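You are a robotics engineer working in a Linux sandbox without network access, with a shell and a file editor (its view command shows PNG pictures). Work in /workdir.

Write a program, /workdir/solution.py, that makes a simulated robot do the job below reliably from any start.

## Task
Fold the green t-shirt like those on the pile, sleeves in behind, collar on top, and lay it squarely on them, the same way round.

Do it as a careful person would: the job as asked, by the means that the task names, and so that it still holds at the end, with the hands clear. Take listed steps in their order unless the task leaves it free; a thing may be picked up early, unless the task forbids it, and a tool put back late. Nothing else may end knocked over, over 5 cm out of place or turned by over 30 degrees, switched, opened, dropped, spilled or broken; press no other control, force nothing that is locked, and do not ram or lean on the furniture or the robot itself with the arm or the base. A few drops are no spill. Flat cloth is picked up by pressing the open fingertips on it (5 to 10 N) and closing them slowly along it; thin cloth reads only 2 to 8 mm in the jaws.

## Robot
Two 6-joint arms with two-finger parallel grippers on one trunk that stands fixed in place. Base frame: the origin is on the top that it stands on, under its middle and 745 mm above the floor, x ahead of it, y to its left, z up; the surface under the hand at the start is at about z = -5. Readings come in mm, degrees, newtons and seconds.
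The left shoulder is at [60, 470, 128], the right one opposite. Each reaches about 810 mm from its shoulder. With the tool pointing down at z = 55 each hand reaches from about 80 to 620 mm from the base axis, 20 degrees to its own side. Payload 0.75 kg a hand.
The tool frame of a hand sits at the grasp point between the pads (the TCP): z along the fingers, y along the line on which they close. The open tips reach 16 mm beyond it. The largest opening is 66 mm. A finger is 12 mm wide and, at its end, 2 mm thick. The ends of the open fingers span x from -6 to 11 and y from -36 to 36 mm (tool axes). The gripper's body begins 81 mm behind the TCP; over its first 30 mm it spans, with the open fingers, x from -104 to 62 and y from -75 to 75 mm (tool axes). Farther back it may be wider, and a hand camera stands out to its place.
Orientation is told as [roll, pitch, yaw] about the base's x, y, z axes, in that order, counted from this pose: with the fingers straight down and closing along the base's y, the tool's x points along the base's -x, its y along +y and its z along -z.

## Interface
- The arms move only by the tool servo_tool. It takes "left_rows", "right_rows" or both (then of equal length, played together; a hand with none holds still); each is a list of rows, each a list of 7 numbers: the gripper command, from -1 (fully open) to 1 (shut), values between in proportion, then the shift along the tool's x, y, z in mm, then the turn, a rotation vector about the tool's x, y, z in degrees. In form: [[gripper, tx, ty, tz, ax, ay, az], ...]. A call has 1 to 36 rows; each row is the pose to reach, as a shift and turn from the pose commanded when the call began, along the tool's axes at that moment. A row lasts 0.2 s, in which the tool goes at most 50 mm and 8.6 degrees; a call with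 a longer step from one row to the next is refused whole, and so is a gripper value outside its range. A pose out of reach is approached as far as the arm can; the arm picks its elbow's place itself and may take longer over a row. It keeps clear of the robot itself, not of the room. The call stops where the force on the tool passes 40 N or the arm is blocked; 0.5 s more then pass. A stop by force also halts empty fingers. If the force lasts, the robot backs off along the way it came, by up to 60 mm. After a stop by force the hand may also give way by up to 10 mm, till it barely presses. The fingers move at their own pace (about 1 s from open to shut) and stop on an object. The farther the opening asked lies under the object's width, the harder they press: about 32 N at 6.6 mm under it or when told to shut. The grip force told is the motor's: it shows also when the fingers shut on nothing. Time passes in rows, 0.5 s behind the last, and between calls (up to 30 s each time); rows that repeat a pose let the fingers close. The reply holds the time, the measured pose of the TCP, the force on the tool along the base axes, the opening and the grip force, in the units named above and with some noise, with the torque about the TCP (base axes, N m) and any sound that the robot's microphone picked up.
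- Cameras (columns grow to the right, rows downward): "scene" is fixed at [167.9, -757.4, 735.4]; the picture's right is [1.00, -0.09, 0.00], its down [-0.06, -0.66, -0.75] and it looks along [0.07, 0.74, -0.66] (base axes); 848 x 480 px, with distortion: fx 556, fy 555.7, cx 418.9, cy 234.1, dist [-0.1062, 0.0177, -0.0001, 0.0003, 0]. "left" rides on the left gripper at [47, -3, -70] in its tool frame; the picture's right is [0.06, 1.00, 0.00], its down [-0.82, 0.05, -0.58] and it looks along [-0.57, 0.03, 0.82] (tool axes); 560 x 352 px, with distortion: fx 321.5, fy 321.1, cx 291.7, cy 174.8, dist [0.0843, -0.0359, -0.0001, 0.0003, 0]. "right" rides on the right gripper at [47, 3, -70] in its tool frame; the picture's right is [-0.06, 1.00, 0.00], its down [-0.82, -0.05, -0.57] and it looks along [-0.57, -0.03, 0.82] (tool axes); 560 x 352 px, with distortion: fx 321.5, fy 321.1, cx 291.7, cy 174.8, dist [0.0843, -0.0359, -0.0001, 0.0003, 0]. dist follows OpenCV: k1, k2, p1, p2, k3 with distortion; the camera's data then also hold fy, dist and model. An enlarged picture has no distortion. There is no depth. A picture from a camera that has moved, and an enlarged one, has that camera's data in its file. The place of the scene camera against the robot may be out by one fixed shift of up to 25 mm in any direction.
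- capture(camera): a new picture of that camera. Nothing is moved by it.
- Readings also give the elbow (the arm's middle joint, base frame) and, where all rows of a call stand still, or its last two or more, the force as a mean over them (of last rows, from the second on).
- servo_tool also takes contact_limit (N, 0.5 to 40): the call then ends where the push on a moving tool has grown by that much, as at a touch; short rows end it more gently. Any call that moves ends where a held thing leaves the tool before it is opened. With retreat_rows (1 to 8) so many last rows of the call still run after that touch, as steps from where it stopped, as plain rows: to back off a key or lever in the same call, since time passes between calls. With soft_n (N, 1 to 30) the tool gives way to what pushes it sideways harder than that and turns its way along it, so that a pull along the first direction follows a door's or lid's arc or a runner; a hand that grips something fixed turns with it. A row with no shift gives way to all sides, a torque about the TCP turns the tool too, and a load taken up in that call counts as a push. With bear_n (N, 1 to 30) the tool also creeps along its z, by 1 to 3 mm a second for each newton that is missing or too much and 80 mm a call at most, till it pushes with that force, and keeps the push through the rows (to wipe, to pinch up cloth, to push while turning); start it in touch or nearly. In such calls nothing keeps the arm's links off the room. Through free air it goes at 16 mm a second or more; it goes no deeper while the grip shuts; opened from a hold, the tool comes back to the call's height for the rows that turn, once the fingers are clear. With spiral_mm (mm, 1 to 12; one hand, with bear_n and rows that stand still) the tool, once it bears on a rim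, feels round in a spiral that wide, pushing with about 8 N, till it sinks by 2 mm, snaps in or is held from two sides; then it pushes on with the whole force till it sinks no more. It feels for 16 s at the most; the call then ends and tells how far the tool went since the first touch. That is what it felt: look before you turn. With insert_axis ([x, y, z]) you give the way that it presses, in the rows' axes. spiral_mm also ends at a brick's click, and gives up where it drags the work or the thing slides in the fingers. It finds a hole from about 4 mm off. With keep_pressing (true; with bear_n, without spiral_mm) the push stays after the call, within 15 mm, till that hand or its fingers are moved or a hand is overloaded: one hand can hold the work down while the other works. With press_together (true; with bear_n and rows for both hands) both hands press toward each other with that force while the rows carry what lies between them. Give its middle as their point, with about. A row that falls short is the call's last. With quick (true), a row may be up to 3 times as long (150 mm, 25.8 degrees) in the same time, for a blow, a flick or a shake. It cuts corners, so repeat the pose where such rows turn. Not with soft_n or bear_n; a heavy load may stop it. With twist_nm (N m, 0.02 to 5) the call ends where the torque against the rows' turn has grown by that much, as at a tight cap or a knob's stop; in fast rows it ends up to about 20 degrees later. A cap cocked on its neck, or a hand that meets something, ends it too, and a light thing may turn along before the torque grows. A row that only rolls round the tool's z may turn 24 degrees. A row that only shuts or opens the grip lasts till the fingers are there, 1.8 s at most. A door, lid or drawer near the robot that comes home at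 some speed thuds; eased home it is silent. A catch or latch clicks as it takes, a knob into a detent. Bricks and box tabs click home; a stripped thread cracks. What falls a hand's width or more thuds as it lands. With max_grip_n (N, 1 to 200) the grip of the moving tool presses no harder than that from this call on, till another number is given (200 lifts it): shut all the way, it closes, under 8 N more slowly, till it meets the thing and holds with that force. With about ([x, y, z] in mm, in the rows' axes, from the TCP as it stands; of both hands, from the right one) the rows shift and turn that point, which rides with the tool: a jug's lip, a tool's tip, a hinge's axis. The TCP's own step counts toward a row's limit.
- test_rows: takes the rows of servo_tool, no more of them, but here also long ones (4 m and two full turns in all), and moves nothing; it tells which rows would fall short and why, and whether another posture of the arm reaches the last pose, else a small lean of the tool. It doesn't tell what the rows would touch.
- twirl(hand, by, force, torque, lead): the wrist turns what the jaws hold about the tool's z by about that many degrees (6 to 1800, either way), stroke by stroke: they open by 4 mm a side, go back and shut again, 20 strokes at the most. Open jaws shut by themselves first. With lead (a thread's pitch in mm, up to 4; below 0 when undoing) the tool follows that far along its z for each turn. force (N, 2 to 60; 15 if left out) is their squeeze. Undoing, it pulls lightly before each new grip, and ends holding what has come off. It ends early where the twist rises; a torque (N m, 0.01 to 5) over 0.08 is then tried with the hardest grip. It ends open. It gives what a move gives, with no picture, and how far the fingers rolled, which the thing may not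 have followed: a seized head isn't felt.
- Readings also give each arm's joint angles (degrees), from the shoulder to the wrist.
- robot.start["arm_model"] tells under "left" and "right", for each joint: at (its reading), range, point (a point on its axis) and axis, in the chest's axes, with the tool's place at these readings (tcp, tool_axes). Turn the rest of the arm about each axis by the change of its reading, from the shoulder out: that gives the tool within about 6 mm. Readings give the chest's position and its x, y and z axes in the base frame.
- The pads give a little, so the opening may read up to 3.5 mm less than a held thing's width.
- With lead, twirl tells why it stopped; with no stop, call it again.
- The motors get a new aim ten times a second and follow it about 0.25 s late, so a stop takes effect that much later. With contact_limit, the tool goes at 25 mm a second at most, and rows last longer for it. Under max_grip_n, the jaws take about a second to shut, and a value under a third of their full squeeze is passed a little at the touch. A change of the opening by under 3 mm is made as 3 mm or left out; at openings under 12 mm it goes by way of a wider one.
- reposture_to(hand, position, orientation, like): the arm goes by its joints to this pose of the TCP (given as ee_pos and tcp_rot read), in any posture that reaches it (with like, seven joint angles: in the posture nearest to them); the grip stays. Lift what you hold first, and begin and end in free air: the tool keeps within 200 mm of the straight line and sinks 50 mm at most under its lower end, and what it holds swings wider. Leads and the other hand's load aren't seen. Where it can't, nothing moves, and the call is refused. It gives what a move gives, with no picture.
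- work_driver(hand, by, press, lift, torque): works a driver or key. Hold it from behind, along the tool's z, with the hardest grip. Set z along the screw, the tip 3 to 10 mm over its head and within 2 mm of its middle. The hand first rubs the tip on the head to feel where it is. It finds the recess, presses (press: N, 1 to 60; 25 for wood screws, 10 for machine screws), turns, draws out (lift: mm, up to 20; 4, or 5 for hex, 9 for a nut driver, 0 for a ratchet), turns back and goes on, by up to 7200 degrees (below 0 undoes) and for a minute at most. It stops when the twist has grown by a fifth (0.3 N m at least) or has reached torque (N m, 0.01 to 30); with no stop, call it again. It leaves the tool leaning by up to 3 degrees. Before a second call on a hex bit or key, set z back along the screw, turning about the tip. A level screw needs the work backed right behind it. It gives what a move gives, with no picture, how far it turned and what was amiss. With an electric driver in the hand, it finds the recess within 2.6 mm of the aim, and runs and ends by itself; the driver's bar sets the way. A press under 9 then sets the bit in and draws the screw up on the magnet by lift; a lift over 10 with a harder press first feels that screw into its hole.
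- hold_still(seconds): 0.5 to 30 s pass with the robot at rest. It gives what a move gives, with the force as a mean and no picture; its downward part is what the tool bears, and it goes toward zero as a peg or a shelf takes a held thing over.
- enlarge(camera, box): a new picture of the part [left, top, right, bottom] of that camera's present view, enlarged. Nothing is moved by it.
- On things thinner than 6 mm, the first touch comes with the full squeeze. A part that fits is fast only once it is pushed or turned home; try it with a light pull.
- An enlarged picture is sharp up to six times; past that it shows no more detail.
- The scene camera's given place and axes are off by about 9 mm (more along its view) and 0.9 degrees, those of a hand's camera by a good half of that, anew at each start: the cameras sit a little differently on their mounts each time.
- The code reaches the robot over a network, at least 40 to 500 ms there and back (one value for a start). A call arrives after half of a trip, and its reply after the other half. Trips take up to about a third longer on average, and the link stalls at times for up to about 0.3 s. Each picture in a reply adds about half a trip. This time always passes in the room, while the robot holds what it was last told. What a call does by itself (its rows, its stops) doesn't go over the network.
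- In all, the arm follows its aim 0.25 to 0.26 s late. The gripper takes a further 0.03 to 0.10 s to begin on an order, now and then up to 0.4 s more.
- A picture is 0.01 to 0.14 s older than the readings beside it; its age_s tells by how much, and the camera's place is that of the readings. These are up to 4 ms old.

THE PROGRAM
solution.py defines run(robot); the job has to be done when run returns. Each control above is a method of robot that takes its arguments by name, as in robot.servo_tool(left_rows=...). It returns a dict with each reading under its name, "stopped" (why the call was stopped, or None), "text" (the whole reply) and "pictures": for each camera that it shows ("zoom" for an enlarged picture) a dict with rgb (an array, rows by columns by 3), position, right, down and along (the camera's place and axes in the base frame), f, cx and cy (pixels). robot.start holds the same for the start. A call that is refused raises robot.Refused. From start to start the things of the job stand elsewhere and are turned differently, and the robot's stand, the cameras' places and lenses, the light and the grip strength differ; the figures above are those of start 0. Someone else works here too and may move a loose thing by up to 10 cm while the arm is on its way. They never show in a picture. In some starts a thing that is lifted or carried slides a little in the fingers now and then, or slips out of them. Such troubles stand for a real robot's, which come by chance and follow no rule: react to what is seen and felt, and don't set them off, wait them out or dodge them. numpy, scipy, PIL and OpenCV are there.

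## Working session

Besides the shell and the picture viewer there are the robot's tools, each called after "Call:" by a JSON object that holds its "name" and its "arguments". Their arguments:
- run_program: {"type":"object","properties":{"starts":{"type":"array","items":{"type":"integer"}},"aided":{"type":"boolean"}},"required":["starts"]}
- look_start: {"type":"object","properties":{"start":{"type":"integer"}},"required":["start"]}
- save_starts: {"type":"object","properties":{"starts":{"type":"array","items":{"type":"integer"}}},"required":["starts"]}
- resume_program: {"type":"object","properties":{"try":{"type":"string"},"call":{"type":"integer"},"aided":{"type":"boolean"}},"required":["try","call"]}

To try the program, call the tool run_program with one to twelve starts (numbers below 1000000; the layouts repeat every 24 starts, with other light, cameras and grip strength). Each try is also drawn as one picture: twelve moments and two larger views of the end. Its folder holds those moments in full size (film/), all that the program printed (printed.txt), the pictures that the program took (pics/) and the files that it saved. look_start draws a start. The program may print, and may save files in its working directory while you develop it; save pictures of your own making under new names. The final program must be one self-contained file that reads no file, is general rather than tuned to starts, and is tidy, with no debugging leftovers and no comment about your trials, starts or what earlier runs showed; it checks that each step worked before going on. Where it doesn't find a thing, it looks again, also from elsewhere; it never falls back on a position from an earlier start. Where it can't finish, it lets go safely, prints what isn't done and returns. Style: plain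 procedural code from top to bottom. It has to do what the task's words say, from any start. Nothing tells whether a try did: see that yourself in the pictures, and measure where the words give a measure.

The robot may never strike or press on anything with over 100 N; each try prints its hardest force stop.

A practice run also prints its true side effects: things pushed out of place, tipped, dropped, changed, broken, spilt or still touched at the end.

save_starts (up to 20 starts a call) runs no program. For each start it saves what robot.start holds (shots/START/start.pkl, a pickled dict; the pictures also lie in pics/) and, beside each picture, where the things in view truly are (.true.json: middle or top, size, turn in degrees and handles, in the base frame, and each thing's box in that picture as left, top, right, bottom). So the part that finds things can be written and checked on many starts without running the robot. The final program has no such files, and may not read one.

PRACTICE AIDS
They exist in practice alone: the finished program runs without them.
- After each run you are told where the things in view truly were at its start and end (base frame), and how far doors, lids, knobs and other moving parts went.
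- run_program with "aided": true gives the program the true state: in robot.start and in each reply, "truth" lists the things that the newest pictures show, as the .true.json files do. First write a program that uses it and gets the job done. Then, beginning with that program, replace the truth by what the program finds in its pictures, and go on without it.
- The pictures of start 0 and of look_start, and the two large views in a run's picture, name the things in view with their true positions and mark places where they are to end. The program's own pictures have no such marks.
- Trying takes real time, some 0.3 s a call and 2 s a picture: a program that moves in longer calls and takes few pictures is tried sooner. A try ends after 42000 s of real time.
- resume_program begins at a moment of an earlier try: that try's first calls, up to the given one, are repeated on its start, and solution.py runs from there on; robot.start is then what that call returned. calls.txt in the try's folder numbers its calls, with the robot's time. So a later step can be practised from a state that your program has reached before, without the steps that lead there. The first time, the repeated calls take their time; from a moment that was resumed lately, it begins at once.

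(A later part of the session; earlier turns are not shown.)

```bash
cd /workdir && cat dev/e9.py dev/e10.py dev/dbg.py dev/build.sh dev/mock.py; ls dev runs | head -150
```

```text
ORDER=[6,19,16,9,5,13,0,21,2,4,1,7]
V=ORDER.index(START) if START in ORDER else 0
T0=time.time()
def variant(c):
    global TILT,SWING,EXTRA,PACE,TOP_LENGTH,HEM_LENGTH,ACROSS
    k=V+5*c
    TILT=(0,30)[k%2]; SWING=(60,150)[k//2%2]; EXTRA=(0,15)[k//4%2]; PACE=(35,55)[k%3==0]; TOP_LENGTH=(222,238)[(k+k//4)%2]; HEM_LENGTH=414-TOP_LENGTH; ACROSS=k//3%2
    log("VARIANT",dict(TILT=TILT,SWING=SWING,EXTRA=EXTRA,PACE=PACE,TOP=TOP_LENGTH,ACROSS=ACROSS))
def survey(robot):
    wake_up(robot)
    pictures=look_around()
    seen=[back_project(p,e,EGG_HEIGHT)[1] for p in pictures for e in [find_eggs(p)] if e is not None]
    set_pile(calibrate(np.median(seen,axis=0)))
    log("pile",world["pile"],world["table"],truth("folded green t-shirt"))
    return see_shirt(GRID[map_table(pictures)].mean(axis=0))
def look_pile():
    P=sum((look_at(world["pile"][0],placed(d,0,world["pile"][1]),450) for d in ((-50,0),(90,80),(-90,80),(-90,-80),(90,-80))),[])
    save_state("shirt",shirt=dict(pictures=P,middle=world["pile"][0]))
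    c=from_above(P,62)[1]; inner=pile_cells(-20)
    return print_pose(inner&(c[...,0]>1.45*np.median(c[inner,0])),c)
def next_moves(shirt,last,c):
    folded=measure(shirt)
    if folded and folded["bottom"]<-235:
        DBG["name"]="half"; yield fold_in_half(shirt,folded)
    elif folded and -100<folded["bottom"]<-35:
        if (V+c)%2: DBG["name"]="pile2"; yield onto_pile(shirt,folded,HANDS,1)
        DBG["name"]=f"pile1{'la'[ACROSS]}"; yield onto_pile(shirt,folded,HANDS[1:],ACROSS)
        DBG["name"]=f"pile1{'al'[ACROSS]}"; yield onto_pile(shirt,folded,HANDS[1:],1-ACROSS)
        DBG["name"]="pile2"; yield onto_pile(shirt,folded,HANDS,1)
        log("NO TRANSFER")
    if shirt["eggs"] and shirt["area"]>113000:
        DBG["name"]="sides"; yield fold_sides(shirt)
    if "trail" in last:
        DBG["name"]="stretch"; yield stretch_out(shirt,last["trail"])
    yield from ways_to_flatten(shirt)
    DBG["name"]="heap"; yield from ways_to_shake_out(shirt)
@guarded
def run(robot):
    shirt=survey(robot); last={}; failed=0; c=0; variant(0)
    while time.time()-T0<125*60:
        t=time.time(); plan=next(itertools.islice(filter(None,next_moves(shirt,last,c)),failed//2,None))
        if time.time()-T0>108*60 and DBG["name"][:4] not in ("side","half","pile"): return
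        log("STEP",DBG["name"]+(str(len(plan["grasps"])) if DBG["name"]=="stretch" else ""),True); log("twist",plan["twist"],"score",plan.get("score"),"planning",time.time()-t)
        done=carry_out(plan); log("RESULT",done)
        if done and "on_pile" in plan:
            eggs=look_pile() or (placed((-50,0),*world["pile"]),world["pile"][1])
            if time.time()-T0>103*60: return
            c+=1; variant(c)
            if c>3: return
            plan=lay_flat([grasp_at(placed((138,y),*eggs),eggs[1]+90,90,40,5) for y in (62,-62)],np.array([NECK,NECK*MIRROR]),1); log("STEP off",bool(plan))
            if not plan: return
            done=carry_out(plan) or carry_out(plan); log("RESULT",done)
        last,failed=(plan,0) if done else (last,failed+1)
        shirt=see_shirt(plan["middle"] if done else shirt["middle"])
TILT=0;SWING=150;EXTRA=15;PACE=55;TOP_LENGTH=238
PIVOT=60;INSET=31;LOW=20;CLIMB=25;GAPE=56
def look_pile():
    P=sum((look_at(world["pile"][0],placed(d,0,world["pile"][1]),450) for d in ((-50,0),(90,80),(-90,80),(-90,-80),(90,-80))),[])
    save_state("shirt",shirt=dict(pictures=P,middle=world["pile"][0])); log_fit()
def filmed(plan,n,eye=None):
    hands=list(plan["grasps"]); opening=max(g["opening"] for g in plan["grasps"].values())
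    log("PLAN", *[f"{h[0]} {w[0]} -> {w[-2]}" for h, w in plan["poses"].items()])
    for h in hands: go_to(h,plan["down"][h][0],opening,make_room=h==hands[0])
    pinch(plan,opening); N=len(plan["carry"][hands[0]]); placed_cam=False
    for i in range(0,N,n):
        play({h:w[i:i+n] for h,w in plan["carry"].items()},SHUT,quick=True); cam="scene"
        if eye is not None:
            cam=OTHER[hands[0]]
            if not placed_cam: placed_cam=look_from(cam,above(*eye),above(world["pile"][0]))
        r=link["reply"]=link["robot"].capture(camera=cam); cv2.imwrite(f"f{DBG['calls']:03d}.png",r["pictures"][cam]["rgb"][...,::-1]); log("TRUE",[(t["centre"],t["yaw"],t["tilt"]) for t in r["truth"] if t["name"][:4]=="fold"])
    drive({hand: [(q, 26) for q in [arm[hand]["q"]] + way] for hand, way in plan["away"].items()}, quick=True)
    for h in hands: tuck(h)
def log_shape(shirt):
    p=measure(shirt); t=truth(); o,a=(p["origin"],p["angle"]) if p else shirt["eggs"]
    log("TRUE shape",*[seen_from(np.array(t[k])[...,:2],o,a).round().astype(int).tolist() for k in ("corners","own_corners","neck")],round(t["top_z"]-world["table"]))
import os, pickle, time, copy
np.set_printoptions(precision=1, suppress=True, linewidth=200)
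IN_RUN = "_start" in os.getcwd() or "/runs/" in os.getcwd()
START = int("".join(itertools.takewhile(str.isdigit, os.getcwd().split("start")[-1]))) if IN_RUN else -1
DBG = {"n": 0, "t": time.time(), "calls": 0}
def log(*a):
    if IN_RUN:
        with open("log.txt", "a") as f: print(*a, file=f)
    else: print(*a)
def truth(name="green t-shirt"):
    ts = [x for x in DBG.get("truth") or [] if x["name"] == name]
    return max(ts, key=lambda x: x["centre"][2]) if ts else None
def log_reply(tag, hands):
    r = link["reply"]; now = time.time()
    import sys
    tag = sys._getframe(2).f_code.co_name
    extra = [l for l in r["text"].split("\n") if l and not l.startswith(("time_s", "left_", "right_", "chest", "stops so far", "left joints", "right joints"))]
    for h in hands:
        p = tool_pose(h, arm[h]["q"])[0]; m = tool_pose(h, true_joints(h))[0]
        log(f"  #{DBG['calls']} {tag} t={r['time_s']:.1f} {h[0]} {p} err {m-p} F {r[h+'_wrist_force']} w {r[h+'_width']} g {r[h+'_gripper_force']} real {now-DBG['t']:.0f}")
        with open("joints.txt", "a") as f: print(DBG["calls"], tag, h, *np.round(np.r_[arm[h]["q"], true_joints(h)], 2), file=f)
    if extra: log("   >>", extra)
    DBG["t"] = now
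def log_picture(p):
    DBG["n"] += 1; p["id"] = DBG["n"]; p["truth"] = DBG.get("truth")
    pickle.dump(p, open(f"p{DBG['n']:03d}.pkl", "wb"))
def save_state(name, **extra):
    if not IN_RUN: return
    def slim(v):
        if isinstance(v, dict): return v["id"] if "rgb" in v and "id" in v else {k: slim(x) for k, x in v.items()}
        if isinstance(v, list): return [slim(x) for x in v]
        return v
    import gzip
    pickle.dump(dict(arm=arm, world=world, calls=DBG["calls"], time=link["reply"]["time_s"], truth=DBG.get("truth"), **slim(extra)), gzip.open(f"state_{DBG['calls']:03d}_{name}.pkz", "wb", 1))
    log(f"STATE {name} call {DBG['calls']} t={link['reply']['time_s']} pic {DBG['n']} {time.strftime('%H:%M:%S')}", {k: v for k, v in (truth() or {}).items() if k in ("own_corners", "neck", "lies_open", "top_z")})
class Spy:
    def __init__(self, robot): self._r = robot; DBG["truth"] = robot.start.get("truth")
    def __getattr__(self, k):
        v = getattr(self._r, k)
        if k in ("start", "Refused"): return v
        def f(**kw):
            DBG["calls"] += 1
            r = v(**kw)
            if r.get("truth"): DBG["truth"] = r["truth"]
            return r
        return f


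def guarded(f):
    def run(robot):
        try: f(Spy(robot))
        except Exception:
            import traceback; log("CRASH", traceback.format_exc())
    return run


def restore(robot, path):
    import gzip
    s = pickle.load(gzip.open(path)); link.update(robot=robot, reply=robot.start); world.update(s["world"]); DBG["calls"] = s["calls"]
    for h in HANDS: arm[h].update(s["arm"][h])
    return s
def log_fit():
    t, p = truth(), truth("folded green t-shirt")
    if t and p:
        o, a = np.array(p["centre"][:2]), p["yaw"] + 90; a += 180 * (abs(wrap(a - world["pile"][1])) > 90)
        log("TRUE corners", seen_from(np.array(t["corners"])[:, :2], o, a).round().tolist(), "neck", seen_from(np.array(t["neck"][:2]), o, a).round(), "top", t["top_z"] - p["foot_top_z"][1], "pile", p["centre"], p["yaw"])


#!/bin/bash
# usage: build.sh [experiment file] ; with 'final' strips debugging
cd /workdir
if [ "$1" = final ]; then cat src/*.py | grep -v '#DBG' > solution.py
else cat src/a_*.py dev/dbg.py $(ls src/*.py | grep -v src/a_) $1 > solution.py; fi
cat src/a_*.py dev/dbg.py $(ls src/*.py | grep -v src/a_) > dev/sol.py
python3 -m py_compile solution.py; date
# dry run of solution.py on a mock robot: python3 dev/mock.py RUNDIR [lie x,y,angle]
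import sys, importlib.util, numpy as np, cv2, pickle, gzip, glob, time
from scipy.spatial.transform import Rotation
spec=importlib.util.spec_from_file_location('S','/workdir/solution.py'); S=importlib.util.module_from_spec(spec); spec.loader.exec_module(S)
class Mock:
    class Refused(Exception): pass
    def __init__(s,d):
        s.d=d; st=pickle.load(gzip.open(sorted(glob.glob(f'/workdir/runs/{d}/state_*.pkz'))[0])); s.st=st
        s.q={h:S.TUCKED.copy() for h in S.HANDS}; s.w={h:66. for h in S.HANDS}; s.t=0
        s.p=pickle.load(open(f'/workdir/runs/{d}/p001.pkl','rb')); s.held={}
        g=np.stack(np.meshgrid(np.arange(0,427,3.),np.arange(-240,241,3.)),-1).reshape(-1,2); s.uv=g[S.inside(S.PATTERN.astype(np.float32),g)>=0]
        s.ink=np.min([S.norm((s.uv-(263,y))*[.75,1]) for y in (-41,0,41)],0)<16
        s.start=s.reply()
    def lay(s,lie,up=False): s.xy=S.on_table(s.uv,np.array(lie,float)); s.up=np.full(len(s.uv),up); s.z=np.zeros(len(s.uv))
    def reply(s):
        r=dict(stopped=None,text='',time_s=s.t,pictures={})
        for h in S.HANDS:
            m=-S.SIDE[h]; r[h+'_joint angles']=np.insert(s.floor(h)*[m,1,1,m,1,m],2,0).tolist(); r[h+'_width']=s.w[h]; r[h+'_wrist_force']=[0,0,0]; r[h+'_gripper_force']=30*(s.w[h]<5)
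        return r
    def ik(s,h,tcp,axes):
        f=S.arm[h]['fix']; R=S.JOINT_RANGE; S.arm[h]['fix']=0*f; S.JOINT_RANGE=R+[-12,12]; q=S.solve(h,tcp+S.SHOULDER[h],axes); S.arm[h]['fix']=f; S.JOINT_RANGE=R; assert q is not None; return q
    def reposture_to(s,hand,position,orientation,like): return s.reply()
    def floor(s,h):
        t,a=S.chain(s.q[h])[2:]; d=S.world['table']+3-s.tip(h)[2]
        return s.ik(h,t+[0,0,d],a) if d>0 else s.q[h]
    def tip(s,h): t,a=S.tool_pose(h,s.q[h]+S.arm[h]['fix'][:6]); return t+a@S.TIP
    def servo_tool(s,quick=False,left_rows=None,right_rows=None,**kw):
        k=3 if quick else 1; rel={}
        for h,rows in (('left',left_rows),('right',right_rows)):
            if not rows: continue
            assert len(rows)<=36; o,f=S.chain(s.q[h]-S.sag(s.q[h]))[2:]; last=np.zeros(7)
            for r in map(np.array,rows):
                if S.norm(r[1:4]-last[1:4])>50*k or S.norm(S.turn_of(S.rot_by(last[4:]).T@S.rot_by(r[4:])))>8.6*k or abs(r[0])>1: raise s.Refused(f'{r} {last}')
                last=r; q=s.ik(h,o+f@r[1:4],f@S.rot_by(r[4:])); s.q[h]=q+S.sag(q); w=(1-r[0])*33
                if w<1 and h not in s.held and s.w[h]>1 and S.norm(s.xy-s.tip(h)[:2]).min()<10: s.held[h]=[s.tip(h)]
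                if h in s.held: s.held[h].append(s.tip(h))
                if w>5 and h in s.held: rel[h]=np.array(s.held.pop(h))
                s.w[h]=3. if h in s.held else w
        s.t+=.5+.2*len(left_rows or right_rows)
        if rel: s.cloth(list(rel.values()))
        return s.reply()
    def cloth(s,ways):
        a=np.array([w[0,:2] for w in ways]); b=np.array([w[-1,:2] for w in ways]); top=max(w[:,2].max() for w in ways)
        if top<45 or top>140:
            if len(ways)==2 and 350<S.norm(a[0]-a[1])<395:
                n=S.unit(a[0]-a[1])[::-1]*[1,-1]; n*=np.sign((a[0]-s.xy.mean(0))@n)
                for o,d in ((n,a[0]@n+10),(-n,168-a[0]@n)): m=s.xy@o>d; s.xy=S.turned_over(s.xy,(S.bearing(o),d)); s.z[m]=-1
            if top>380 and len(ways)==2 and S.norm(a[0]-a[1])<160:
                s.xy=S.placed(s.uv-(400,0),b.mean(0),S.bearing(ways[0][-3,:2]-ways[0][-8,:2])); s.z[:]=0; return
            if len(ways)==2 and S.norm(a[0]-a[1])<160 and s.z.min()>-2:
                n=S.unit(a[0]-a[1])[::-1]*[1,-1]; n*=np.sign((a[0]-s.xy[s.ink].mean(0))@n); m=s.xy@n>a[0]@n; s.xy=S.turned_over(s.xy,(S.bearing(n),a[0]@n))+20*n; s.z[m]=-2
            if len(ways)==2: s.xy=S.placed(s.xy-a.mean(0),b.mean(0),S.bearing(b[1]-b[0])-S.bearing(a[1]-a[0]))
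            elif top>200 and S.norm(b[0]-S.world['pile'][0])<150: s.xy=S.placed(s.xy-a[0],b[0],S.world['pile'][1]-S.bearing(s.xy.mean(0)-a[0]))
            else: s.xy=s.xy+b[0]-a[0]
        else:
            out=S.unit(a.mean(0)-b.mean(0)); d=(s.xy-(a+b).mean(0)/2)@out; m=d>0
            s.xy[m]-=2*d[m,None]*out; s.up[m]^=True; s.z[m]=2*s.z.max()+1-s.z[m]
    def capture(s,camera):
        h=camera; off,mount=s.st['arm'][h]['mount']; t,a=S.chain(s.q[h])[2:]; c=a@mount
        p={k:s.p[k] for k in ('f','fy','cx','cy','dist')}; p.update(position=t+S.SHOULDER[h]+a@off,right=c[:,0],down=c[:,1],along=c[:,2])
        tex=np.full(S.GRID.shape[:2]+(3,),200,np.uint8); i=np.argsort(s.z); ij=((s.xy[i]+S.EXTENT)/S.CELL).astype(int).clip(0,898); col=np.where((s.ink&s.up)[i,None],np.array([(150,190,240),(230,230,220),(240,150,60)])[np.digitize(s.uv[i,1],(-20,20))],[50,110,60])
        for z in np.unique(s.z):
            k=s.z[i]==z
            for d in ((0,0),(0,1),(1,0),(1,1)): tex[ij[k,0]+d[0],ij[k,1]+d[1]]=col[k]
        px=np.stack(np.meshgrid(np.arange(560.),np.arange(352.)),-1).reshape(-1,2); pp=dict(p,hand=h,joints=s.q[h])
        rgb=S.at(tex,S.back_project(pp,px,3)); w=S.back_project(pp,px,36); l=S.seen_from(w[:,:2],*s.st['world']['pile'])
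        rgb[np.all(np.abs(l)<S.PILE_SIZE/2,1)]=(50,110,60)
        for y,c in ((41,(240,150,60)),(0,(230,230,220)),(-41,(150,190,240))): rgb[S.norm((l-(-60,y))*[.75,1])<16]=c
        p['rgb']=rgb.reshape(352,560,3); r=s.reply(); r['pictures']={h:p}; return r
if __name__=='__main__':
    m=Mock(sys.argv[1]); m.lay(eval(sys.argv[2]),True)
    def survey(robot):
        S.link.update(robot=robot,reply=robot.start); S.world.update(m.st['world']); o=S.world['obstacles']; S.world['obstacles']=o if isinstance(o,dict) else dict(zip(('walls','things','pile'),o+[(S.distance_to(S.pile_cells(0)),48)]))
        for h in S.HANDS: S.arm[h].update(m.st['arm'][h]); S.arm[h].update(q=S.true_joints(h),unsure=True,opening=66)
        return S.see_shirt(m.xy.mean(0))
    S.survey=survey
    for a in sys.argv[3:]: exec(a,S.__dict__)
    t=time.time(); S.run(m); print('real',time.time()-t,'sim',m.t)
dev:
build.sh
cal1.pkl
cal1.py
cal2.py
cal3.py
coll.py
coll2.py
dbg.py
dry.py
e.py
e1.py
e10.py
e2.py
e3.py
e4.py
e5.py
e6.py
e7.py
e8.py
e9.py
e_half.py
e_mid.py
e_side.py
ends.py
film.py
idx.py
last.py
ld.py
lib0.py
lib1.py
maps.py
mkcache.py
mock.py
mont.py
sag.py
seq.py
sol.py
src_016
src_017
src_018
st.py
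sub.py
sum.sh
t_basket.py
t_drag.py
t_fit.py
t_hem.py
t_map.py
t_next.py
t_pinch.py
t_plan.py
t_rec.py
t_room.py
t_strip.py
top.py
up.py
vc.py
why.py
worlds.py

runs:
002_start1
004_start2
005_start1
005_start14
005_start4
005_start7
006_start0
006_start1
006_start11
006_start14
006_start17
006_start2
006_start21
006_start4
006_start5
006_start7
006_start8
006_start9
007_start23
007_start3
008_start12
008_start15
008_start18
008_start3
009_start12
009_start13
009_start15
009_start16
009_start18
009_start19
009_start20
009_start23
009_start3
009_start5
009_start6
009_start9
010_start0
010_start12
010_start13
010_start15
010_start16
010_start18
010_start19
010_start21
010_start23
010_start3
010_start5
010_start9
011_start0
011_start12
011_start13
011_start16
011_start19
011_start2
011_start21
011_start23
011_start3
011_start4
011_start5
011_start9
012_start0
012_start1
012_start13
012_start16
012_start19
012_start2
012_start21
012_start23
012_start4
012_start5
012_start7
012_start9
013_start0
013_start1
013_start13
013_start16
013_start19
013_start2
013_start21
013_start23
013_start4
013_start5
013_start7
013_start9
014_start2
015_start1
016_start0
016_start1
```

```bash
cd /workdir && for f in dev/ld.py dev/worlds.py dev/sum.sh dev/seq.py dev/up.py dev/ends.py dev/t_drag.py dev/e_mid.py dev/e_half.py dev/dry.py dev/sub.py dev/mkcache.py dev/t_next.py dev/why.py dev/maps.py dev/idx.py; do echo "### $f"; cat $f; done; du -sh runs; df -h /workdir | tail -1; nproc
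```

```text
### dev/ld.py
import sys; sys.path.insert(0,'/workdir/dev')
import sol
from sol import *
from mont import mont
import gzip, glob
def pic(d,i): return pickle.load(open(f'/workdir/runs/{d}/p{i:03d}.pkl','rb'))
def state(d,name,k=-1):
    s=pickle.load(gzip.open(sorted(glob.glob(f'/workdir/runs/{d}/state_*_{name}.pkz'))[k]))
    for h in HANDS: arm[h].update(s['arm'][h])
    world.update(s['world'])
    if isinstance(world['obstacles'],list): world['obstacles']=dict(zip(('walls','things','pile'),world['obstacles']))
    return s
def show(ims,cols,w=None,labels=None): cv2.imwrite('/workdir/v/m.png',mont([np.ascontiguousarray(i[...,::-1]) if i.ndim==3 else i for i in ims],cols,w,labels))
def topview(im): return np.ascontiguousarray(im[::-1,::-1])
def ortho(P,mid,half=320,res=1.6,h=5):
    a=np.arange(half,-half,-res); G=above(np.stack(np.meshgrid(a+mid[0],a+mid[1],indexing='ij'),-1),h)
    out=np.zeros(G.shape,np.uint8); best=np.full(G.shape[:2],1e9)
    for p in P:
        im,ok=on_map(p,p['rgb'],G); c=camera_pose(p)[0]; d=np.where(ok,norm(G[...,:2]-c[:2])+3*np.maximum(0,15-cv2.distanceTransform(ok.astype(np.uint8),cv2.DIST_L2,3))*10,2e9); m=d<best; out[m]=im[m]; best[m]=d[m]
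    px=lambda p:(int((mid[1]+half-p[1])/res),int((mid[0]+half-p[0])/res))
    return out,px
def tr(s):
    t=[x for x in s['truth'] if x['name']=='green t-shirt']; return t[0] if t else None
def draw_state(d,k,half=320,res=1.6,line=False,name='shirt'):
    s=state(d,name,k); sh=s['shirt']; im,px=ortho([pic(d,i) for i in sh['pictures']],sh['middle'],half,res)
    if line: cv2.polylines(im,[np.array([px(p) for p in sh['outline']])],True,(255,0,255),1)
    t=tr(s)
    if t:
        for c,p in zip('hHsSn',t['own_corners']+[t['neck']]): cv2.circle(im,px(p),2,(255,0,0),-1); cv2.putText(im,c,px(p),0,0.5,(255,0,0),1)
    return im,px,s
def nstates(d,name='shirt'): return len(glob.glob(f'/workdir/runs/{d}/state_*_{name}.pkz'))
def reshirt(d,k):
    s=state(d,'shirt',k); return shirt_in([pic(d,i) for i in s['shirt']['pictures']])[0]
def draw_lie(im,px,lie):
    for l,c in zip(layers_of(lie),itertools.cycle(((255,255,0),(0,255,255),(255,0,255)))): cv2.polylines(im,[np.array([px(p) for p in l])],True,c,1)
def cached(pat): 
    for f in sorted(glob.glob(f'/workdir/cache/{pat}.pkz')):
        c=pickle.load(gzip.open(f)); m=c['shirt']['middle']; c['shirt']['area']=c['shirt']['mask'].sum()*4; c['px']=lambda p,m=m:(int((m[1]+320-p[1])/1.6),int((m[0]+320-p[0])/1.6)); yield c
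def marks(c):
    im=c['im'].copy(); t=c['truth']
    for ch,p in zip('hHsSn',t['own_corners']+[t['neck']] if t else []): cv2.circle(im,c['px'](p),2,(255,0,0),-1); cv2.putText(im,ch,c['px'](p),0,0.5,(255,0,0),1)
    return im
### dev/worlds.py
exec(open('/workdir/dev/ld.py').read())
def worlds():
    W={}
    for f in sorted(glob.glob('/workdir/runs/*_start*/')):
        d=f.split('/')[-2]
        if glob.glob(f+'state_*.pkz'): W[int(d.split('start')[1].split('_')[0])%24]=d
    return dict(sorted(W.items()))
### dev/sum.sh
#!/bin/bash
date; for d in runs/$1_start*; do echo "== ${d#*start}: $(grep -E '^(STEP|RESULT|FIT|OPTIONS|[A-Za-z._]*(Error|Trouble|Refused))' $d/log.txt | sed -E 's/^FIT.*\] ([0-9]+\.[0-9]).*/[\1]/; s/STEP //; s/RESULT True//; s/RESULT False/FAIL/; s/OPTIONS up (.).* over (.)[a-z]* \{.*/u\1o\2/; s/ True//' | tr '\n' ' ' | tr -s ' ')"; done
### dev/seq.py
# seq.py RUN s:a-b,... cols w : states with the pinches made on them (arrow = lean), labelled with the step that follows
exec(open('/workdir/dev/ld.py').read())
import re
ims=[];lab=[]
for n in sys.argv[2].split(','):
    d,r=n.split(':'); r=[int(x) for x in r.split('-')]; B=open(f'runs/{sys.argv[1]}_start{d}/log.txt').read().split('\nSTATE')
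    for k in range(r[0],r[-1]+1):
        for c in cached(f'{sys.argv[1]}_start{d}_{k:02d}'):
            im=marks(c)
            for l in re.findall(r'^PLAN.*',B[k+1],re.M):
                for h,v in re.findall(r'([lr]) \[(.*?)\]',l):
                    v=np.array(v.split(),float); cv2.line(im,c['px'](v[:2]-20*heading(v[3])),c['px'](v[:2]+20*heading(v[3])),(255,255,255),2)
            ims.append(im); lab.append(f"{d}:{k} A{c['shirt']['area']//1000} >{' '.join(re.findall(r'^STEP (.+) ',B[k+1],re.M))}")
show(ims,int(sys.argv[3]),int(sys.argv[4]),lab)
### dev/up.py
# up.py RUN s:k,... cols w half : states turned upright by the print, with a 189x229 box and 50 mm ticks
exec(open('/workdir/dev/ld.py').read())
sol.log=lambda *a:None
run,items,cols,w,half=sys.argv[1:6]; w=int(w); half=int(half); ims=[];lab=[]
for n in items.split(','):
    s,k=n.split(':'); d=f'{run}_start{s}'; st=state(d,'shirt',int(k)); P=[pic(d,i) for i in st['shirt']['pictures']]; t=tr(st) if st['truth'] else None
    onp=norm(st['shirt']['middle']-world['pile'][0])<70; sh=st['shirt']
    o,a=world['pile'] if onp else (sh['middle'],sh['eggs'][1] if sh.get('eggs') else bearing(t['neck'][:2]-sh['middle']) if t else 0)
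    res=2*half/w; im,px=ortho(P,o,half*1.5,res,50 if onp else 12); c=im.shape[0]/2
    for ch,p in zip('hHsSn',t['own_corners']+[t['neck']] if t else []): cv2.circle(im,px(p),2,(255,0,0),-1); cv2.putText(im,ch,px(p),0,0.4,(255,0,0),1)
    M=cv2.getRotationMatrix2D((c,c),-float(a),1); M[:,2]+=w/2-c; im=cv2.warpAffine(im,M,(w,w))
    b=(PILE_SIZE[::-1]/2/res).astype(int); cv2.rectangle(im,tuple((w//2-b).tolist()),tuple((w//2+b).tolist()),(255,255,0),1)
    ims.append(im); lab.append(f'{n} {t["top_z"]-world["table"] if t else 0:.0f}')
show(ims,int(cols),w,lab)
### dev/ends.py
# ends.py w RUNDIR... : last state of each run, upright
exec(open('/workdir/dev/ld.py').read())
ims=[]
for d in sys.argv[2:]:
    os.system(f"grep -E -A12 '^CRASH' runs/{d}/log.txt; grep -E '^(TRUE [sc]|MEAS)' runs/{d}/log.txt | tail -2 | cut -c1-190; python3 dev/up.py {d.split('_')[0]} {d.split('start')[1]}:-1 1 {sys.argv[1]} 170"); ims.append(cv2.imread('v/m.png')[...,::-1])
show(ims,min(len(ims),4),int(sys.argv[1])); os.system('date')
more=[pic(d,state(d,'shirt')['shirt']['pictures'][1])['rgb'][6:346,110:450] for d in sys.argv[2:]]
show([cv2.resize(i,(340,340)) for p in zip(ims,more) for i in p],4,380)
### dev/t_drag.py
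__name__='x'; exec(open('/workdir/dev/maps.py').read())
sol.__dict__.update(PIVOT=178,INSET=12,LOW=20,CLIMB=25,GAPE=56)
ims=[];lab=[]
for n in sys.argv[1].split(','):
    d,k=n.split(':'); s=state('018_start'+d,'shirt',int(k)); sh=s['shirt']; p=measure(sh); im,px=mapim(); t=time.time()
    cv2.polylines(im,[np.array([px(q) for q in sh['outline']])],True,(0,90,0),3)
    pl=p and onto_pile(p,eval(sys.argv[2]))
    if pl:
        for b in swept(pl['steps'],box(-178,60,92))[::2]: cv2.polylines(im,[np.array([px(q) for q in b])],True,(0,0,255),1)
        for h,w in pl['poses'].items(): cv2.polylines(im,[np.array([px(q) for q in w])],False,(255,0,255),2)
    ims.append(im[130:600,200:700]); lab.append(f"{n} {pl and (list(pl['poses']),round(pl['twist']),len(list(pl['carry'].values())[0]))} {time.time()-t:.1f}s")
show(ims,4,380,lab)
### dev/e_mid.py
TILT=0;SWING=150;EXTRA=15;PACE=55;TOP_LENGTH=238
PIVOT=60;INSET=31;LOW=20;CLIMB=25;GAPE=56
def look_pile():
    P=sum((look_at(world["pile"][0],placed(d,0,world["pile"][1]),450) for d in ((-50,0),(90,80),(-90,80),(-90,-80),(90,-80))),[])
    save_state("shirt",shirt=dict(pictures=P,middle=world["pile"][0])); log_fit()
def filmed(plan,n,eye=None):
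    hands=list(plan["grasps"]); opening=max(g["opening"] for g in plan["grasps"].values())
    log("PLAN", *[f"{h[0]} {w[0]} -> {w[-2]}" for h, w in plan["poses"].items()])
    for h in hands: go_to(h,plan["down"][h][0],opening,make_room=h==hands[0])
    pinch(plan,opening); N=len(plan["carry"][hands[0]]); placed_cam=False
    for i in range(0,N,n):
        play({h:w[i:i+n] for h,w in plan["carry"].items()},SHUT,quick=True); cam="scene"
        if eye is not None:
            cam=OTHER[hands[0]]
            if not placed_cam: placed_cam=look_from(cam,above(*eye),above(world["pile"][0]))
        r=link["reply"]=link["robot"].capture(camera=cam); cv2.imwrite(f"f{DBG['calls']:03d}.png",r["pictures"][cam]["rgb"][...,::-1]); log("TRUE",[(t["centre"],t["yaw"],t["tilt"]) for t in r["truth"] if t["name"][:4]=="fold"])
    drive({hand: [(q, 26) for q in [arm[hand]["q"]] + way] for hand, way in plan["away"].items()}, quick=True)
    for h in hands: tuck(h)
def log_shape(shirt):
    p=measure(shirt); t=truth(); o,a=(p["origin"],p["angle"]) if p else shirt["eggs"]
    log("TRUE shape",*[seen_from(np.array(t[k])[...,:2],o,a).round().astype(int).tolist() for k in ("corners","own_corners","neck")],round(t["top_z"]-world["table"]))
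CLIMB=55; INSET=28; PIVOT=55; SHORT=45
@guarded
def run(robot):
    s=restore(robot,"/workdir/runs/019_start2/state_193_shirt.pkz"); shirt=s["shirt"]; p=measure(shirt)
    world["pile"]=(np.array([92.,-241]),-5.5)
    carry_out(haul(shirt,p,0,world["pile"],via=[placed((PIVOT+60,0),*world["pile"])])); look_pile()
### dev/e_half.py
TILT=0;SWING=150;EXTRA=15;PACE=55;TOP_LENGTH=238
PIVOT=60;INSET=31;LOW=20;CLIMB=25;GAPE=56
def look_pile():
    P=sum((look_at(world["pile"][0],placed(d,0,world["pile"][1]),450) for d in ((-50,0),(90,80),(-90,80),(-90,-80),(90,-80))),[])
    save_state("shirt",shirt=dict(pictures=P,middle=world["pile"][0])); log_fit()
def filmed(plan,n,eye=None):
    hands=list(plan["grasps"]); opening=max(g["opening"] for g in plan["grasps"].values())
    log("PLAN", *[f"{h[0]} {w[0]} -> {w[-2]}" for h, w in plan["poses"].items()])
    for h in hands: go_to(h,plan["down"][h][0],opening,make_room=h==hands[0])
    pinch(plan,opening); N=len(plan["carry"][hands[0]]); placed_cam=False
    for i in range(0,N,n):
        play({h:w[i:i+n] for h,w in plan["carry"].items()},SHUT,quick=True); cam="scene"
        if eye is not None:
            cam=OTHER[hands[0]]
            if not placed_cam: placed_cam=look_from(cam,above(*eye),above(world["pile"][0]))
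        r=link["reply"]=link["robot"].capture(camera=cam); cv2.imwrite(f"f{DBG['calls']:03d}.png",r["pictures"][cam]["rgb"][...,::-1]); log("TRUE",[(t["centre"],t["yaw"],t["tilt"]) for t in r["truth"] if t["name"][:4]=="fold"])
    drive({hand: [(q, 26) for q in [arm[hand]["q"]] + way] for hand, way in plan["away"].items()}, quick=True)
    for h in hands: tuck(h)
def log_shape(shirt):
    p=measure(shirt); t=truth(); o,a=(p["origin"],p["angle"]) if p else shirt["eggs"]
    log("TRUE shape",*[seen_from(np.array(t[k])[...,:2],o,a).round().astype(int).tolist() for k in ("corners","own_corners","neck")],round(t["top_z"]-world["table"]))
TOP_LENGTH=228
WAY=[(0,40,0),(-150,190,0),(-80,150,0),(-20,85,0),(50,28,0),(120,20,0)]; PACES=(30,80,85,90,95,40)
@guarded
def run(robot):
    s=restore(robot,"/workdir/runs/018_start2/state_166_shirt.pkz"); shirt=s["shirt"]; p=measure(shirt)
    plan=fold_in_half(shirt,p); log("RESULT",carry_out(plan)); log_shape(see_shirt(plan["middle"]))
### dev/dry.py
# dry.py : runs a resume experiment up to its first robot call
import sys; sys.path.insert(0,'/workdir'); import solution as S
class R:
    start={}; Refused=KeyError
def stop(plan,*a): print({h:(w[0],w[-2]) for h,w in plan['poses'].items()},plan['twist'],len(list(plan['carry'].values())[0])); sys.exit()
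S.carry_out=S.filmed=stop; S.run(R())
### dev/sub.py
def sub(f,a,b):
    f='/workdir/'+f; s=open(f).read(); assert s.count(a)==1,(f,a,s.count(a)); open(f,'w').write(s.replace(a,b))
def setfn(f,name,text):
    import re
    f='/workdir/'+f; s=open(f).read(); m=re.search(r'^def '+name+r'\(.*?(?=^\S|\Z)',s,re.S|re.M); assert m,(f,name)
    open(f,'w').write(s[:m.start()]+(text.strip('\n')+'\n\n\n' if text.strip() else '')+s[m.end():])
### dev/mkcache.py
exec(open('/workdir/dev/ld.py').read())
sol.log=lambda *a:None
os.makedirs('cache',exist_ok=True)
for d in sorted(glob.glob('runs/'+sys.argv[1]+'_start*')):
    d=d[5:]
    for k in range(nstates(d)):
        f=f'cache/{d}_{k:02d}.pkz'
        if os.path.exists(f): continue
        s=state(d,'shirt',k); P=[pic(d,i) for i in s['shirt']['pictures']]; sh=shirt_in(P)[0]
        if sh: pickle.dump(dict(shirt=sh,truth=tr(s),im=ortho(P,sh['middle'],320,1.6)[0],name=f'{d[:3]}.{d[9:]}:{k}'),gzip.open(f,'wb',1))
### dev/t_next.py
# plan the next step for cached states; draws the plans
exec(open('/workdir/dev/ld.py').read())
src=open(sys.argv[1]).read(); exec(src,sol.__dict__)
for n in sys.argv[2].split(','):
    d,k=n.split(':'); d=d.replace('.','_start'); c=next(cached(f'{d}_{int(k):02d}')); state(d,'shirt',int(k)); t=time.time()
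    name,plan=sol.next_spread(c['shirt'],None)
    print(n,name,'%.1fs'%(time.time()-t),*([f"{h[0]} {w[0][:2]} -> {w[-2]}" for h,w in plan['poses'].items()]+[plan['angle']] if isinstance(plan,dict) else []))
### dev/why.py
# exec after ld.py: makes plan_carry report why it fails
import collections
WHY=collections.Counter(); _pc=sol.plan_carry
def why_pc(grasps,stops,paces,calm=0):
    p=_pc(grasps,stops,paces,calm)
    if p: WHY['ok tw%d'%(p['twist']//20*20)]+=1; return p
    ways={}
    for h,g in grasps.items():
        P=pinch_poses(h,g)
        if not P: WHY[h+' nopinch']+=1; return
        n=[max(k for k in range(len(stops[h])+1) if poses_along(h,q,stops[h][:k])) for q in P]
        if max(n)<len(stops[h]): WHY[f'{h} stop{max(n)}']+=1; return
        ways[h]=poses_along(h,P[np.argmax(n)],stops[h])
    WHY['mast' if not passes_mast(ways) else 'rows' if not all(rows_through({h:w},paces,calm) for h,w in ways.items()) else 'arms' if not rows_through(ways,paces,calm) else 'away/down']+=1
    sol.DBG['ways']=ways
sol.plan_carry=why_pc
### dev/maps.py
exec(open('/workdir/dev/worlds.py').read())
def mapim():
    im=np.full(GRID.shape[:2]+(3,),60,np.uint8); im[world['top']]=220; im[world['obstacles']['things'][0]<1]=(150,100,50); im[world['obstacles']['walls'][0]<1]=(90,90,130); im[pile_cells(0)]=(40,140,70)
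    im=np.ascontiguousarray(im[::-1,::-1]); n=im.shape[0]
    px=lambda p:tuple(int(v) for v in (n-1-(np.asarray(p)[:2]+EXTENT)/CELL)[::-1])
    o,a=world['pile']; cv2.arrowedLine(im,px(o),px(o+100*heading(a)),(255,255,0),4)
    for h in HANDS: cv2.circle(im,px(SHOULDER[h]),int(650/CELL),(255,0,0),2)
    return im,px
if __name__=='__main__':
    ims=[];lab=[]
    for k,d in worlds().items():
        state(d,'*',0); im,px=mapim(); ims.append(im); lab.append(f'{k} {d}')
    show(ims,7,230,lab)
### dev/idx.py
# idx.py RUN regex offsets : s:k list of states after successful steps whose name matches
import sys,glob,re
out=[]
for d in sorted(glob.glob(f'/workdir/runs/{sys.argv[1]}_start*')):
    B=open(d+'/log.txt').read().split('\nSTATE'); v=''
    for k,b in enumerate(B[:-1]):
        m=re.findall(r'^STEP (\S+)',b,re.M); v=(re.findall(r'^VARIANT (.*)',b,re.M) or [v])[-1]
        if m and re.match(sys.argv[2],m[-1]) and 'RESULT True' in b:
            out+=[f"{d.split('start')[1]}:{k+int(o)}" for o in sys.argv[3].split(',')]
            if len(sys.argv)>4: print(out[-1],m[-1],v.replace("'",''),file=sys.stderr)
print(','.join(out))
7.3G	runs
/dev/vda        252G   11G   72G  13% /
2
```

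```bash
cd /workdir && bash dev/sum.sh 018 | cut -c1-400
```

```text
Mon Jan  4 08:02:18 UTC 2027
== 0: heap stretch2 uToF shoulders uToF shoulders [16.4] uToF shoulders sides half pile1l off FAIL 
== 1: heap stretch2 [6.4] uToF shoulders sides half uToF uToT heap stretch2 hemfind1 sides half pile1a off False 
== 13: heap stretch2 [5.8] uFoT shoulders [16.0] uToF uToT hemfind-1 [19.5] [12.5] heap stretch2 [6.0] uFoT shoulders [15.3] uToF uToT hems [18.1] [14.8] hemfind-1 uToF shoulders sides half pile2 off [10.0] uFoT uFoF 
== 16: heap stretch2 hemfind-1 [16.6] hemfind1 [14.7] hemfind1 uToF shoulders sides uToF uToT heap FAIL uToF uToT heap stretch1 stretch2 [4.5] uFoT shoulders [15.0] uToF uToT heap stretch2 [6.4] uToF shoulders sides half uToF uToT 
== 19: heap stretch2 hemfind1 [7.1] uFoT hems [11.7] uToF uToT hems [11.7] uFoT shoulders [15.6] uToF hems sides heap stretch1 stretch2 [8.2] uToF shoulders [9.8] uFoT hems uToF shoulders sides uToF uToT 
== 2: heap stretch2 [5.8] uToF shoulders sides half pile1l off FAIL heap stretch2 [4.9] uToF side [6.9] uFoT shoulders [15.8] uToF uToT 
== 21: heap FAIL heap FAIL heap stretch1 stretch2 heap stretch2 [4.7] uFoT shoulders [15.2] uToF uToT heap stretch2 [4.9] uFoT shoulders [16.2] uToF hems sides uToF uToT heap 
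== 4: heap FAIL heap stretch1 stretch2 heap stretch1 stretch2 heap stretch2 heap stretch2 heap stretch2 heap stretch2 heap stretch2 hemfind1 [16.6] [11.4] hemfind-1 [15.4] uToF 
== 5: heap stretch2 [5.8] uFoT collar [17.2] heap stretch2 [8.8] uToF hems sides half pile1a off FAIL 
== 6: heap stretch2 hemfind1 [16.1] [8.9] uFoT shoulders [13.5] uToF uToT hems [14.3] [9.0] uFoT shoulders [15.6] uToF uToT hems [16.6] [15.4] hemfind-1 uToF shoulders sides half pile1l off [12.4] uToF uToT heap stretch2 heap 
== 7: heap FAIL heap stretch2 [7.8] uFoT side FAIL [7.4] uFoT side FAIL [7.2] uToF uToT uToF uToT heap stretch2 FAIL stretch2 [4.8] uToF shoulders [16.5] uToF shoulders [12.6] heap FAIL [12.9] heap FAIL [12.9] heap stretch1 stretch2 [5.8] uFoT uFoF uToF shoulders sides uToF uToT 
== 9: heap stretch2 [3.9] uFoT uFoF hems uToF shoulders sides half pile2 off FAIL 
```

```bash
cd /workdir && python3 dev/maps.py
```

```text
(no output)
```

View /workdir/v/m.png

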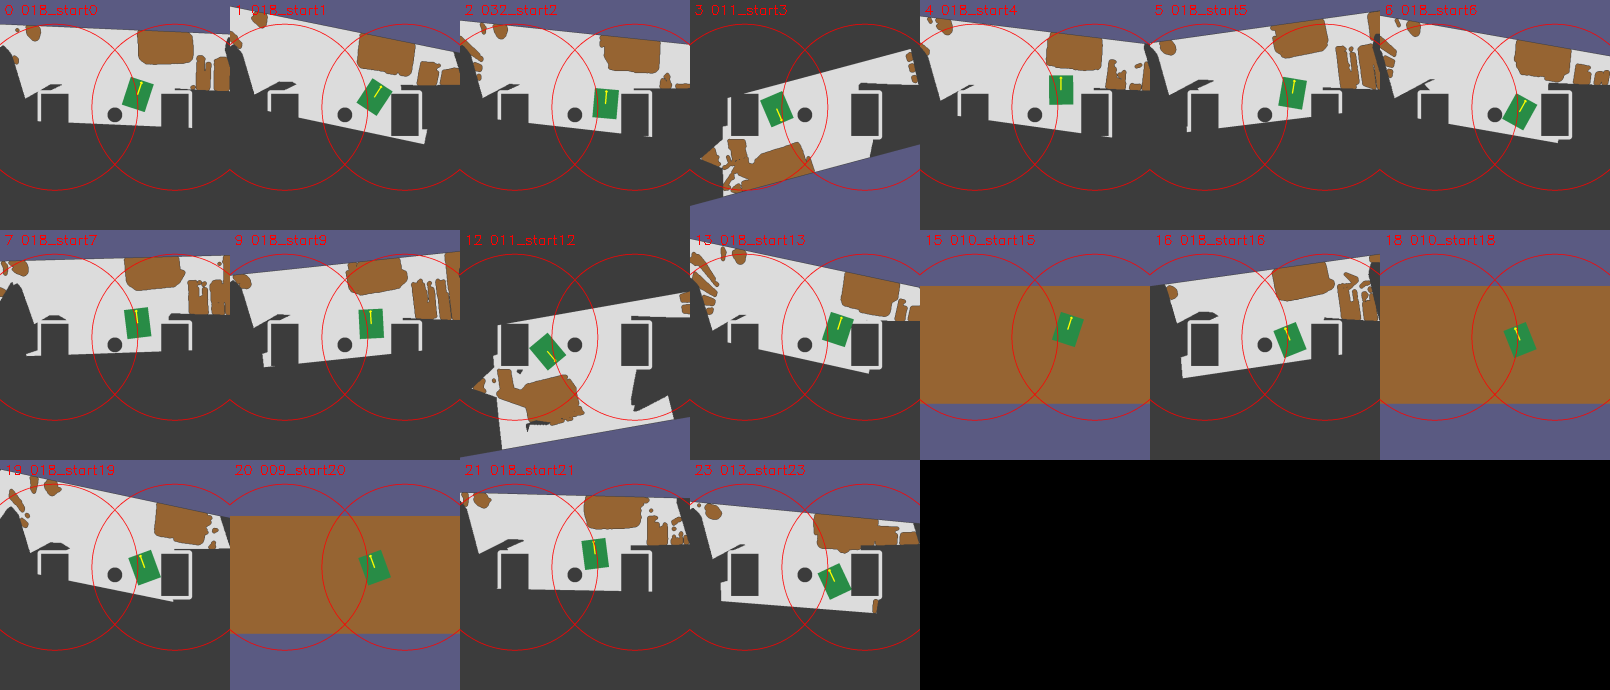

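```bash
cd /workdir && for s in 0 2 9 6; do echo "== $s"; awk '/^STEP off/{p=1} p{print} /^RESULT/{if(p) exit}' runs/018_start$s/log.txt | grep -E 'pinch|PLAN|>>|play' | cut -c1-170 | head -12; done
```

```text
== 0
PLAN l [ 289.2 -180.3   12.2  215.7   17.5  -24.4] -> [561.2  78.3  12.  220.   39.  -19.5] r [ 238.2 -293.4   48.4   65.7   -0.     0. ] -> [518.8 -38.3  12.   70.    7.
  #234 pinch t=485.0 l [ 283.3 -172.1   15. ] err [ 5.3 -9.  30.2] F [3.9, -2.4, 16.3] w 39.5 g 0.0 real 27
  #234 pinch t=485.0 r [ 240.5 -294.4   58.4] err [-0.5  0.2  0.2] F [0.2, 0.8, 1.8] w 40.1 g 0.0 real 27
  #235 pinch t=486.4 l [ 283.3 -172.1   39.9] err [-5.4 -6.  10.8] F [-1.3, 2.6, 2.8] w 0.0 g 25.6 real 50
  #235 pinch t=486.4 r [ 240.5 -294.4   56.5] err [-0.6 -1.3 -0.4] F [0.8, -1.1, 1.7] w 0.0 g 25.0 real 50
  #236 play t=488.0 l [ 283.3 -172.1   39.9] err [ 9.6 -0.7  8.8] F [0.8, 4.1, 2.6] w 65.5 g 0.0 real 53
  #236 play t=488.0 r [ 240.5 -294.4   56.5] err [-0.6 -1.4 -1.7] F [0.6, -0.3, 1.7] w 65.9 g 0.1 real 53
  #237 play t=489.1 l [ 274.5 -159.9  105.9] err [  0.1  -0.6 -15.4] F [0.1, -1.4, -2.5] w 65.9 g 0.0 real 28
  #239 play t=492.9 r [ 240.5 -294.4  126.5] err [ 0.8 -0.  -0.4] F [-0.1, -0.2, -2.5] w 65.9 g 0.0 real 1
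PLAN l [ 289.2 -180.3   12.2  215.7   17.5  -24.4] -> [561.2  78.3  12.  220.   39.  -19.5] r [ 238.2 -293.4   48.4   65.7   -0.     0. ] -> [518.8 -38.3  12.   70.    7.
  #243 pinch t=500.2 l [ 283.3 -172.1   15. ] err [ 9.5 -4.9 26.7] F [0.8, 1.9, 14.4] w 39.5 g 0.0 real 28
  #243 pinch t=500.2 r [ 240.5 -294.4   58.4] err [-0.5 -0.9  0.2] F [0.3, 0.8, 2.7] w 40.1 g 0.1 real 28
== 2
PLAN l [ 180.7 -187.    49.9   55.    32.8  -23. ] -> [530.8  61.1  12.   50.   30.6 -25.7] r [ 169.9 -310.5   47.3   85.    -0.     0. ] -> [509.2 -61.1  12.   80.    6.
  #201 pinch t=407.5 l [ 173.9 -182.2   50.1] err [-2.2 -2.   1.7] F [-0.1, -2.0, 3.6] w 40.0 g 0.1 real 48
  #201 pinch t=407.5 r [ 172.4 -310.7   53.7] err [ 0.8 -1.9  1. ] F [0.2, 0.2, 2.7] w 39.8 g 0.0 real 48
  #202 pinch t=409.1 l [ 173.9 -182.2   46. ] err [-0.9 -2.9  4.5] F [0.8, -0.9, 2.6] w 0.0 g 25.8 real 63
  #202 pinch t=409.1 r [ 172.4 -310.7   53. ] err [ 0.7 -1.9  0.7] F [1.0, -0.3, 2.4] w 0.0 g 25.7 real 63
  #203 play t=410.7 l [ 173.9 -182.2   46. ] err [-6.3 -3.7  2.9] F [0.2, 6.0, 3.4] w 65.8 g 0.1 real 62
  #203 play t=410.7 r [ 172.4 -310.7   53. ] err [ 0.2 -2.3 -0.2] F [0.5, -1.1, 1.3] w 65.9 g 0.0 real 62
  #204 play t=411.7 l [ 158.1 -171.1  109. ] err [ -4.   -1.2 -20.5] F [0.3, -0.5, -3.0] w 65.9 g 0.1 real 40
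  #206 play t=415.2 r [ 172.4 -310.7  123. ] err [ 0.1 -2.6  0.1] F [-0.1, 0.9, -2.4] w 65.9 g 0.0 real 32
PLAN l [ 180.7 -187.    49.9   55.    32.8  -23. ] -> [530.8  61.1  12.   50.   30.6 -25.7] r [ 169.9 -310.5   47.3   85.    -0.     0. ] -> [509.2 -61.1  12.   80.    6.
  #210 pinch t=422.1 l [ 173.9 -182.2   50.1] err [3.8 0.7 1.8] F [-0.8, -1.7, 3.5] w 40.0 g 0.1 real 49
  #210 pinch t=422.1 r [ 172.4 -310.7   53.7] err [-0.3  1.6 -1.2] F [-0.3, 0.5, 2.1] w 40.0 g 0.1 real 49
== 9
PLAN l [ 293.1 -168.5    9.4  229.3   22.8  -19.5] -> [469.2 241.1  12.  250.   28.2 -10.3] r [ 270.2 -290.3   47.2   79.3   -0.     0. ] -> [490.8 118.9  12.  100.   30.
  #215 pinch t=467.7 l [ 285.4 -161.8   12.8] err [ 3.5 -5.4 28.5] F [-2.9, 11.3, 16.3] w 39.2 g 0.0 real 28
  #215 pinch t=467.7 r [ 272.7 -290.8   57.5] err [-0.8 -0.5  0.8] F [-0.4, -0.4, 4.2] w 40.0 g 0.0 real 28
  #216 pinch t=469.2 l [ 285.4 -161.8   35.9] err [-1.  -0.7  7.1] F [-3.7, 13.9, -0.3] w 0.0 g 22.6 real 61
  #216 pinch t=469.2 r [ 272.7 -290.8   55.9] err [-0.1  1.2  0.6] F [0.9, 2.0, 2.3] w 0.0 g 26.0 real 61
  #217 play t=470.9 l [ 285.4 -161.8   35.9] err [ 2.1 -1.6  8. ] F [2.1, -2.9, 1.3] w 65.9 g 0.1 real 60
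  #217 play t=470.9 r [ 272.7 -290.8   55.9] err [-0.8 -1.1 -0.8] F [0.2, -1.4, 1.7] w 65.9 g 0.0 real 60
  #218 play t=471.8 l [ 274.1 -152.1  101.9] err [ -3.1  -0.8 -14.3] F [0.5, -0.1, -4.2] w 65.9 g 0.2 real 27
  #220 play t=475.2 r [ 272.7 -290.8  125.9] err [-1.1 -2.7  0.5] F [0.3, -0.6, -3.2] w 65.9 g 0.0 real 1
PLAN l [ 293.1 -168.5    9.4  229.3   22.8  -19.5] -> [469.2 241.1  12.  250.   28.2 -10.3] r [ 270.2 -290.3   47.2   79.3   -0.     0. ] -> [490.8 118.9  12.  100.   30.
  #224 pinch t=482.4 l [ 285.4 -161.8   12.8] err [ 1.4 -5.7 23.1] F [-2.1, 5.9, 13.2] w 39.6 g 0.2 real 25
  #224 pinch t=482.4 r [ 272.7 -290.8   57.5] err [0.3 0.1 2. ] F [0.7, 2.3, 2.8] w 40.0 g 0.0 real 25
== 6
PLAN l [ 144.8 -211.3   48.3   40.3   25.9  -30.5] -> [530.8  81.1  12.   65.   36.3 -16.9] r [  74.3 -313.3   46.5   40.3   -0.     0. ] -> [509.2 -41.1  12.   65.   16.
  #311 pinch t=668.6 l [ 139.4 -204.9   55.9] err [-2.4  0.2  3.4] F [0.1, 4.9, 5.8] w 40.0 g 0.0 real 40
  #311 pinch t=668.6 r [  75.9 -315.2   60.9] err [-1.3  0.   0.3] F [-1.2, 1.4, 3.1] w 40.0 g 0.0 real 40
  #312 pinch t=670.2 l [ 139.4 -204.9   53.3] err [-6.8 -1.5  6.3] F [-0.5, -1.9, 4.5] w 1.8 g 33.6 real 89
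  #312 pinch t=670.2 r [  75.9 -315.2   59.8] err [0.4 0.7 0.4] F [-1.7, 0.5, 5.1] w 2.3 g 33.3 real 89
  #313 play t=676.5 l [523.2  84.6  25.6] err [ 0.9 -0.4 -0.3] F [-4.8, 4.5, 2.1] w 1.8 g 32.8 real 198
  #313 play t=676.5 r [507.  -45.3  27.2] err [ 2.6 -1.3  0. ] F [-6.6, -6.3, 0.8] w 2.2 g 33.2 real 198
```

```bash
cd /workdir && python3 dev/seq.py 018 4:4,4:7-11,4:16-19,21:5,16:2-6,19:2-9,6:2-5 7 225
```

```text
(no output)
```

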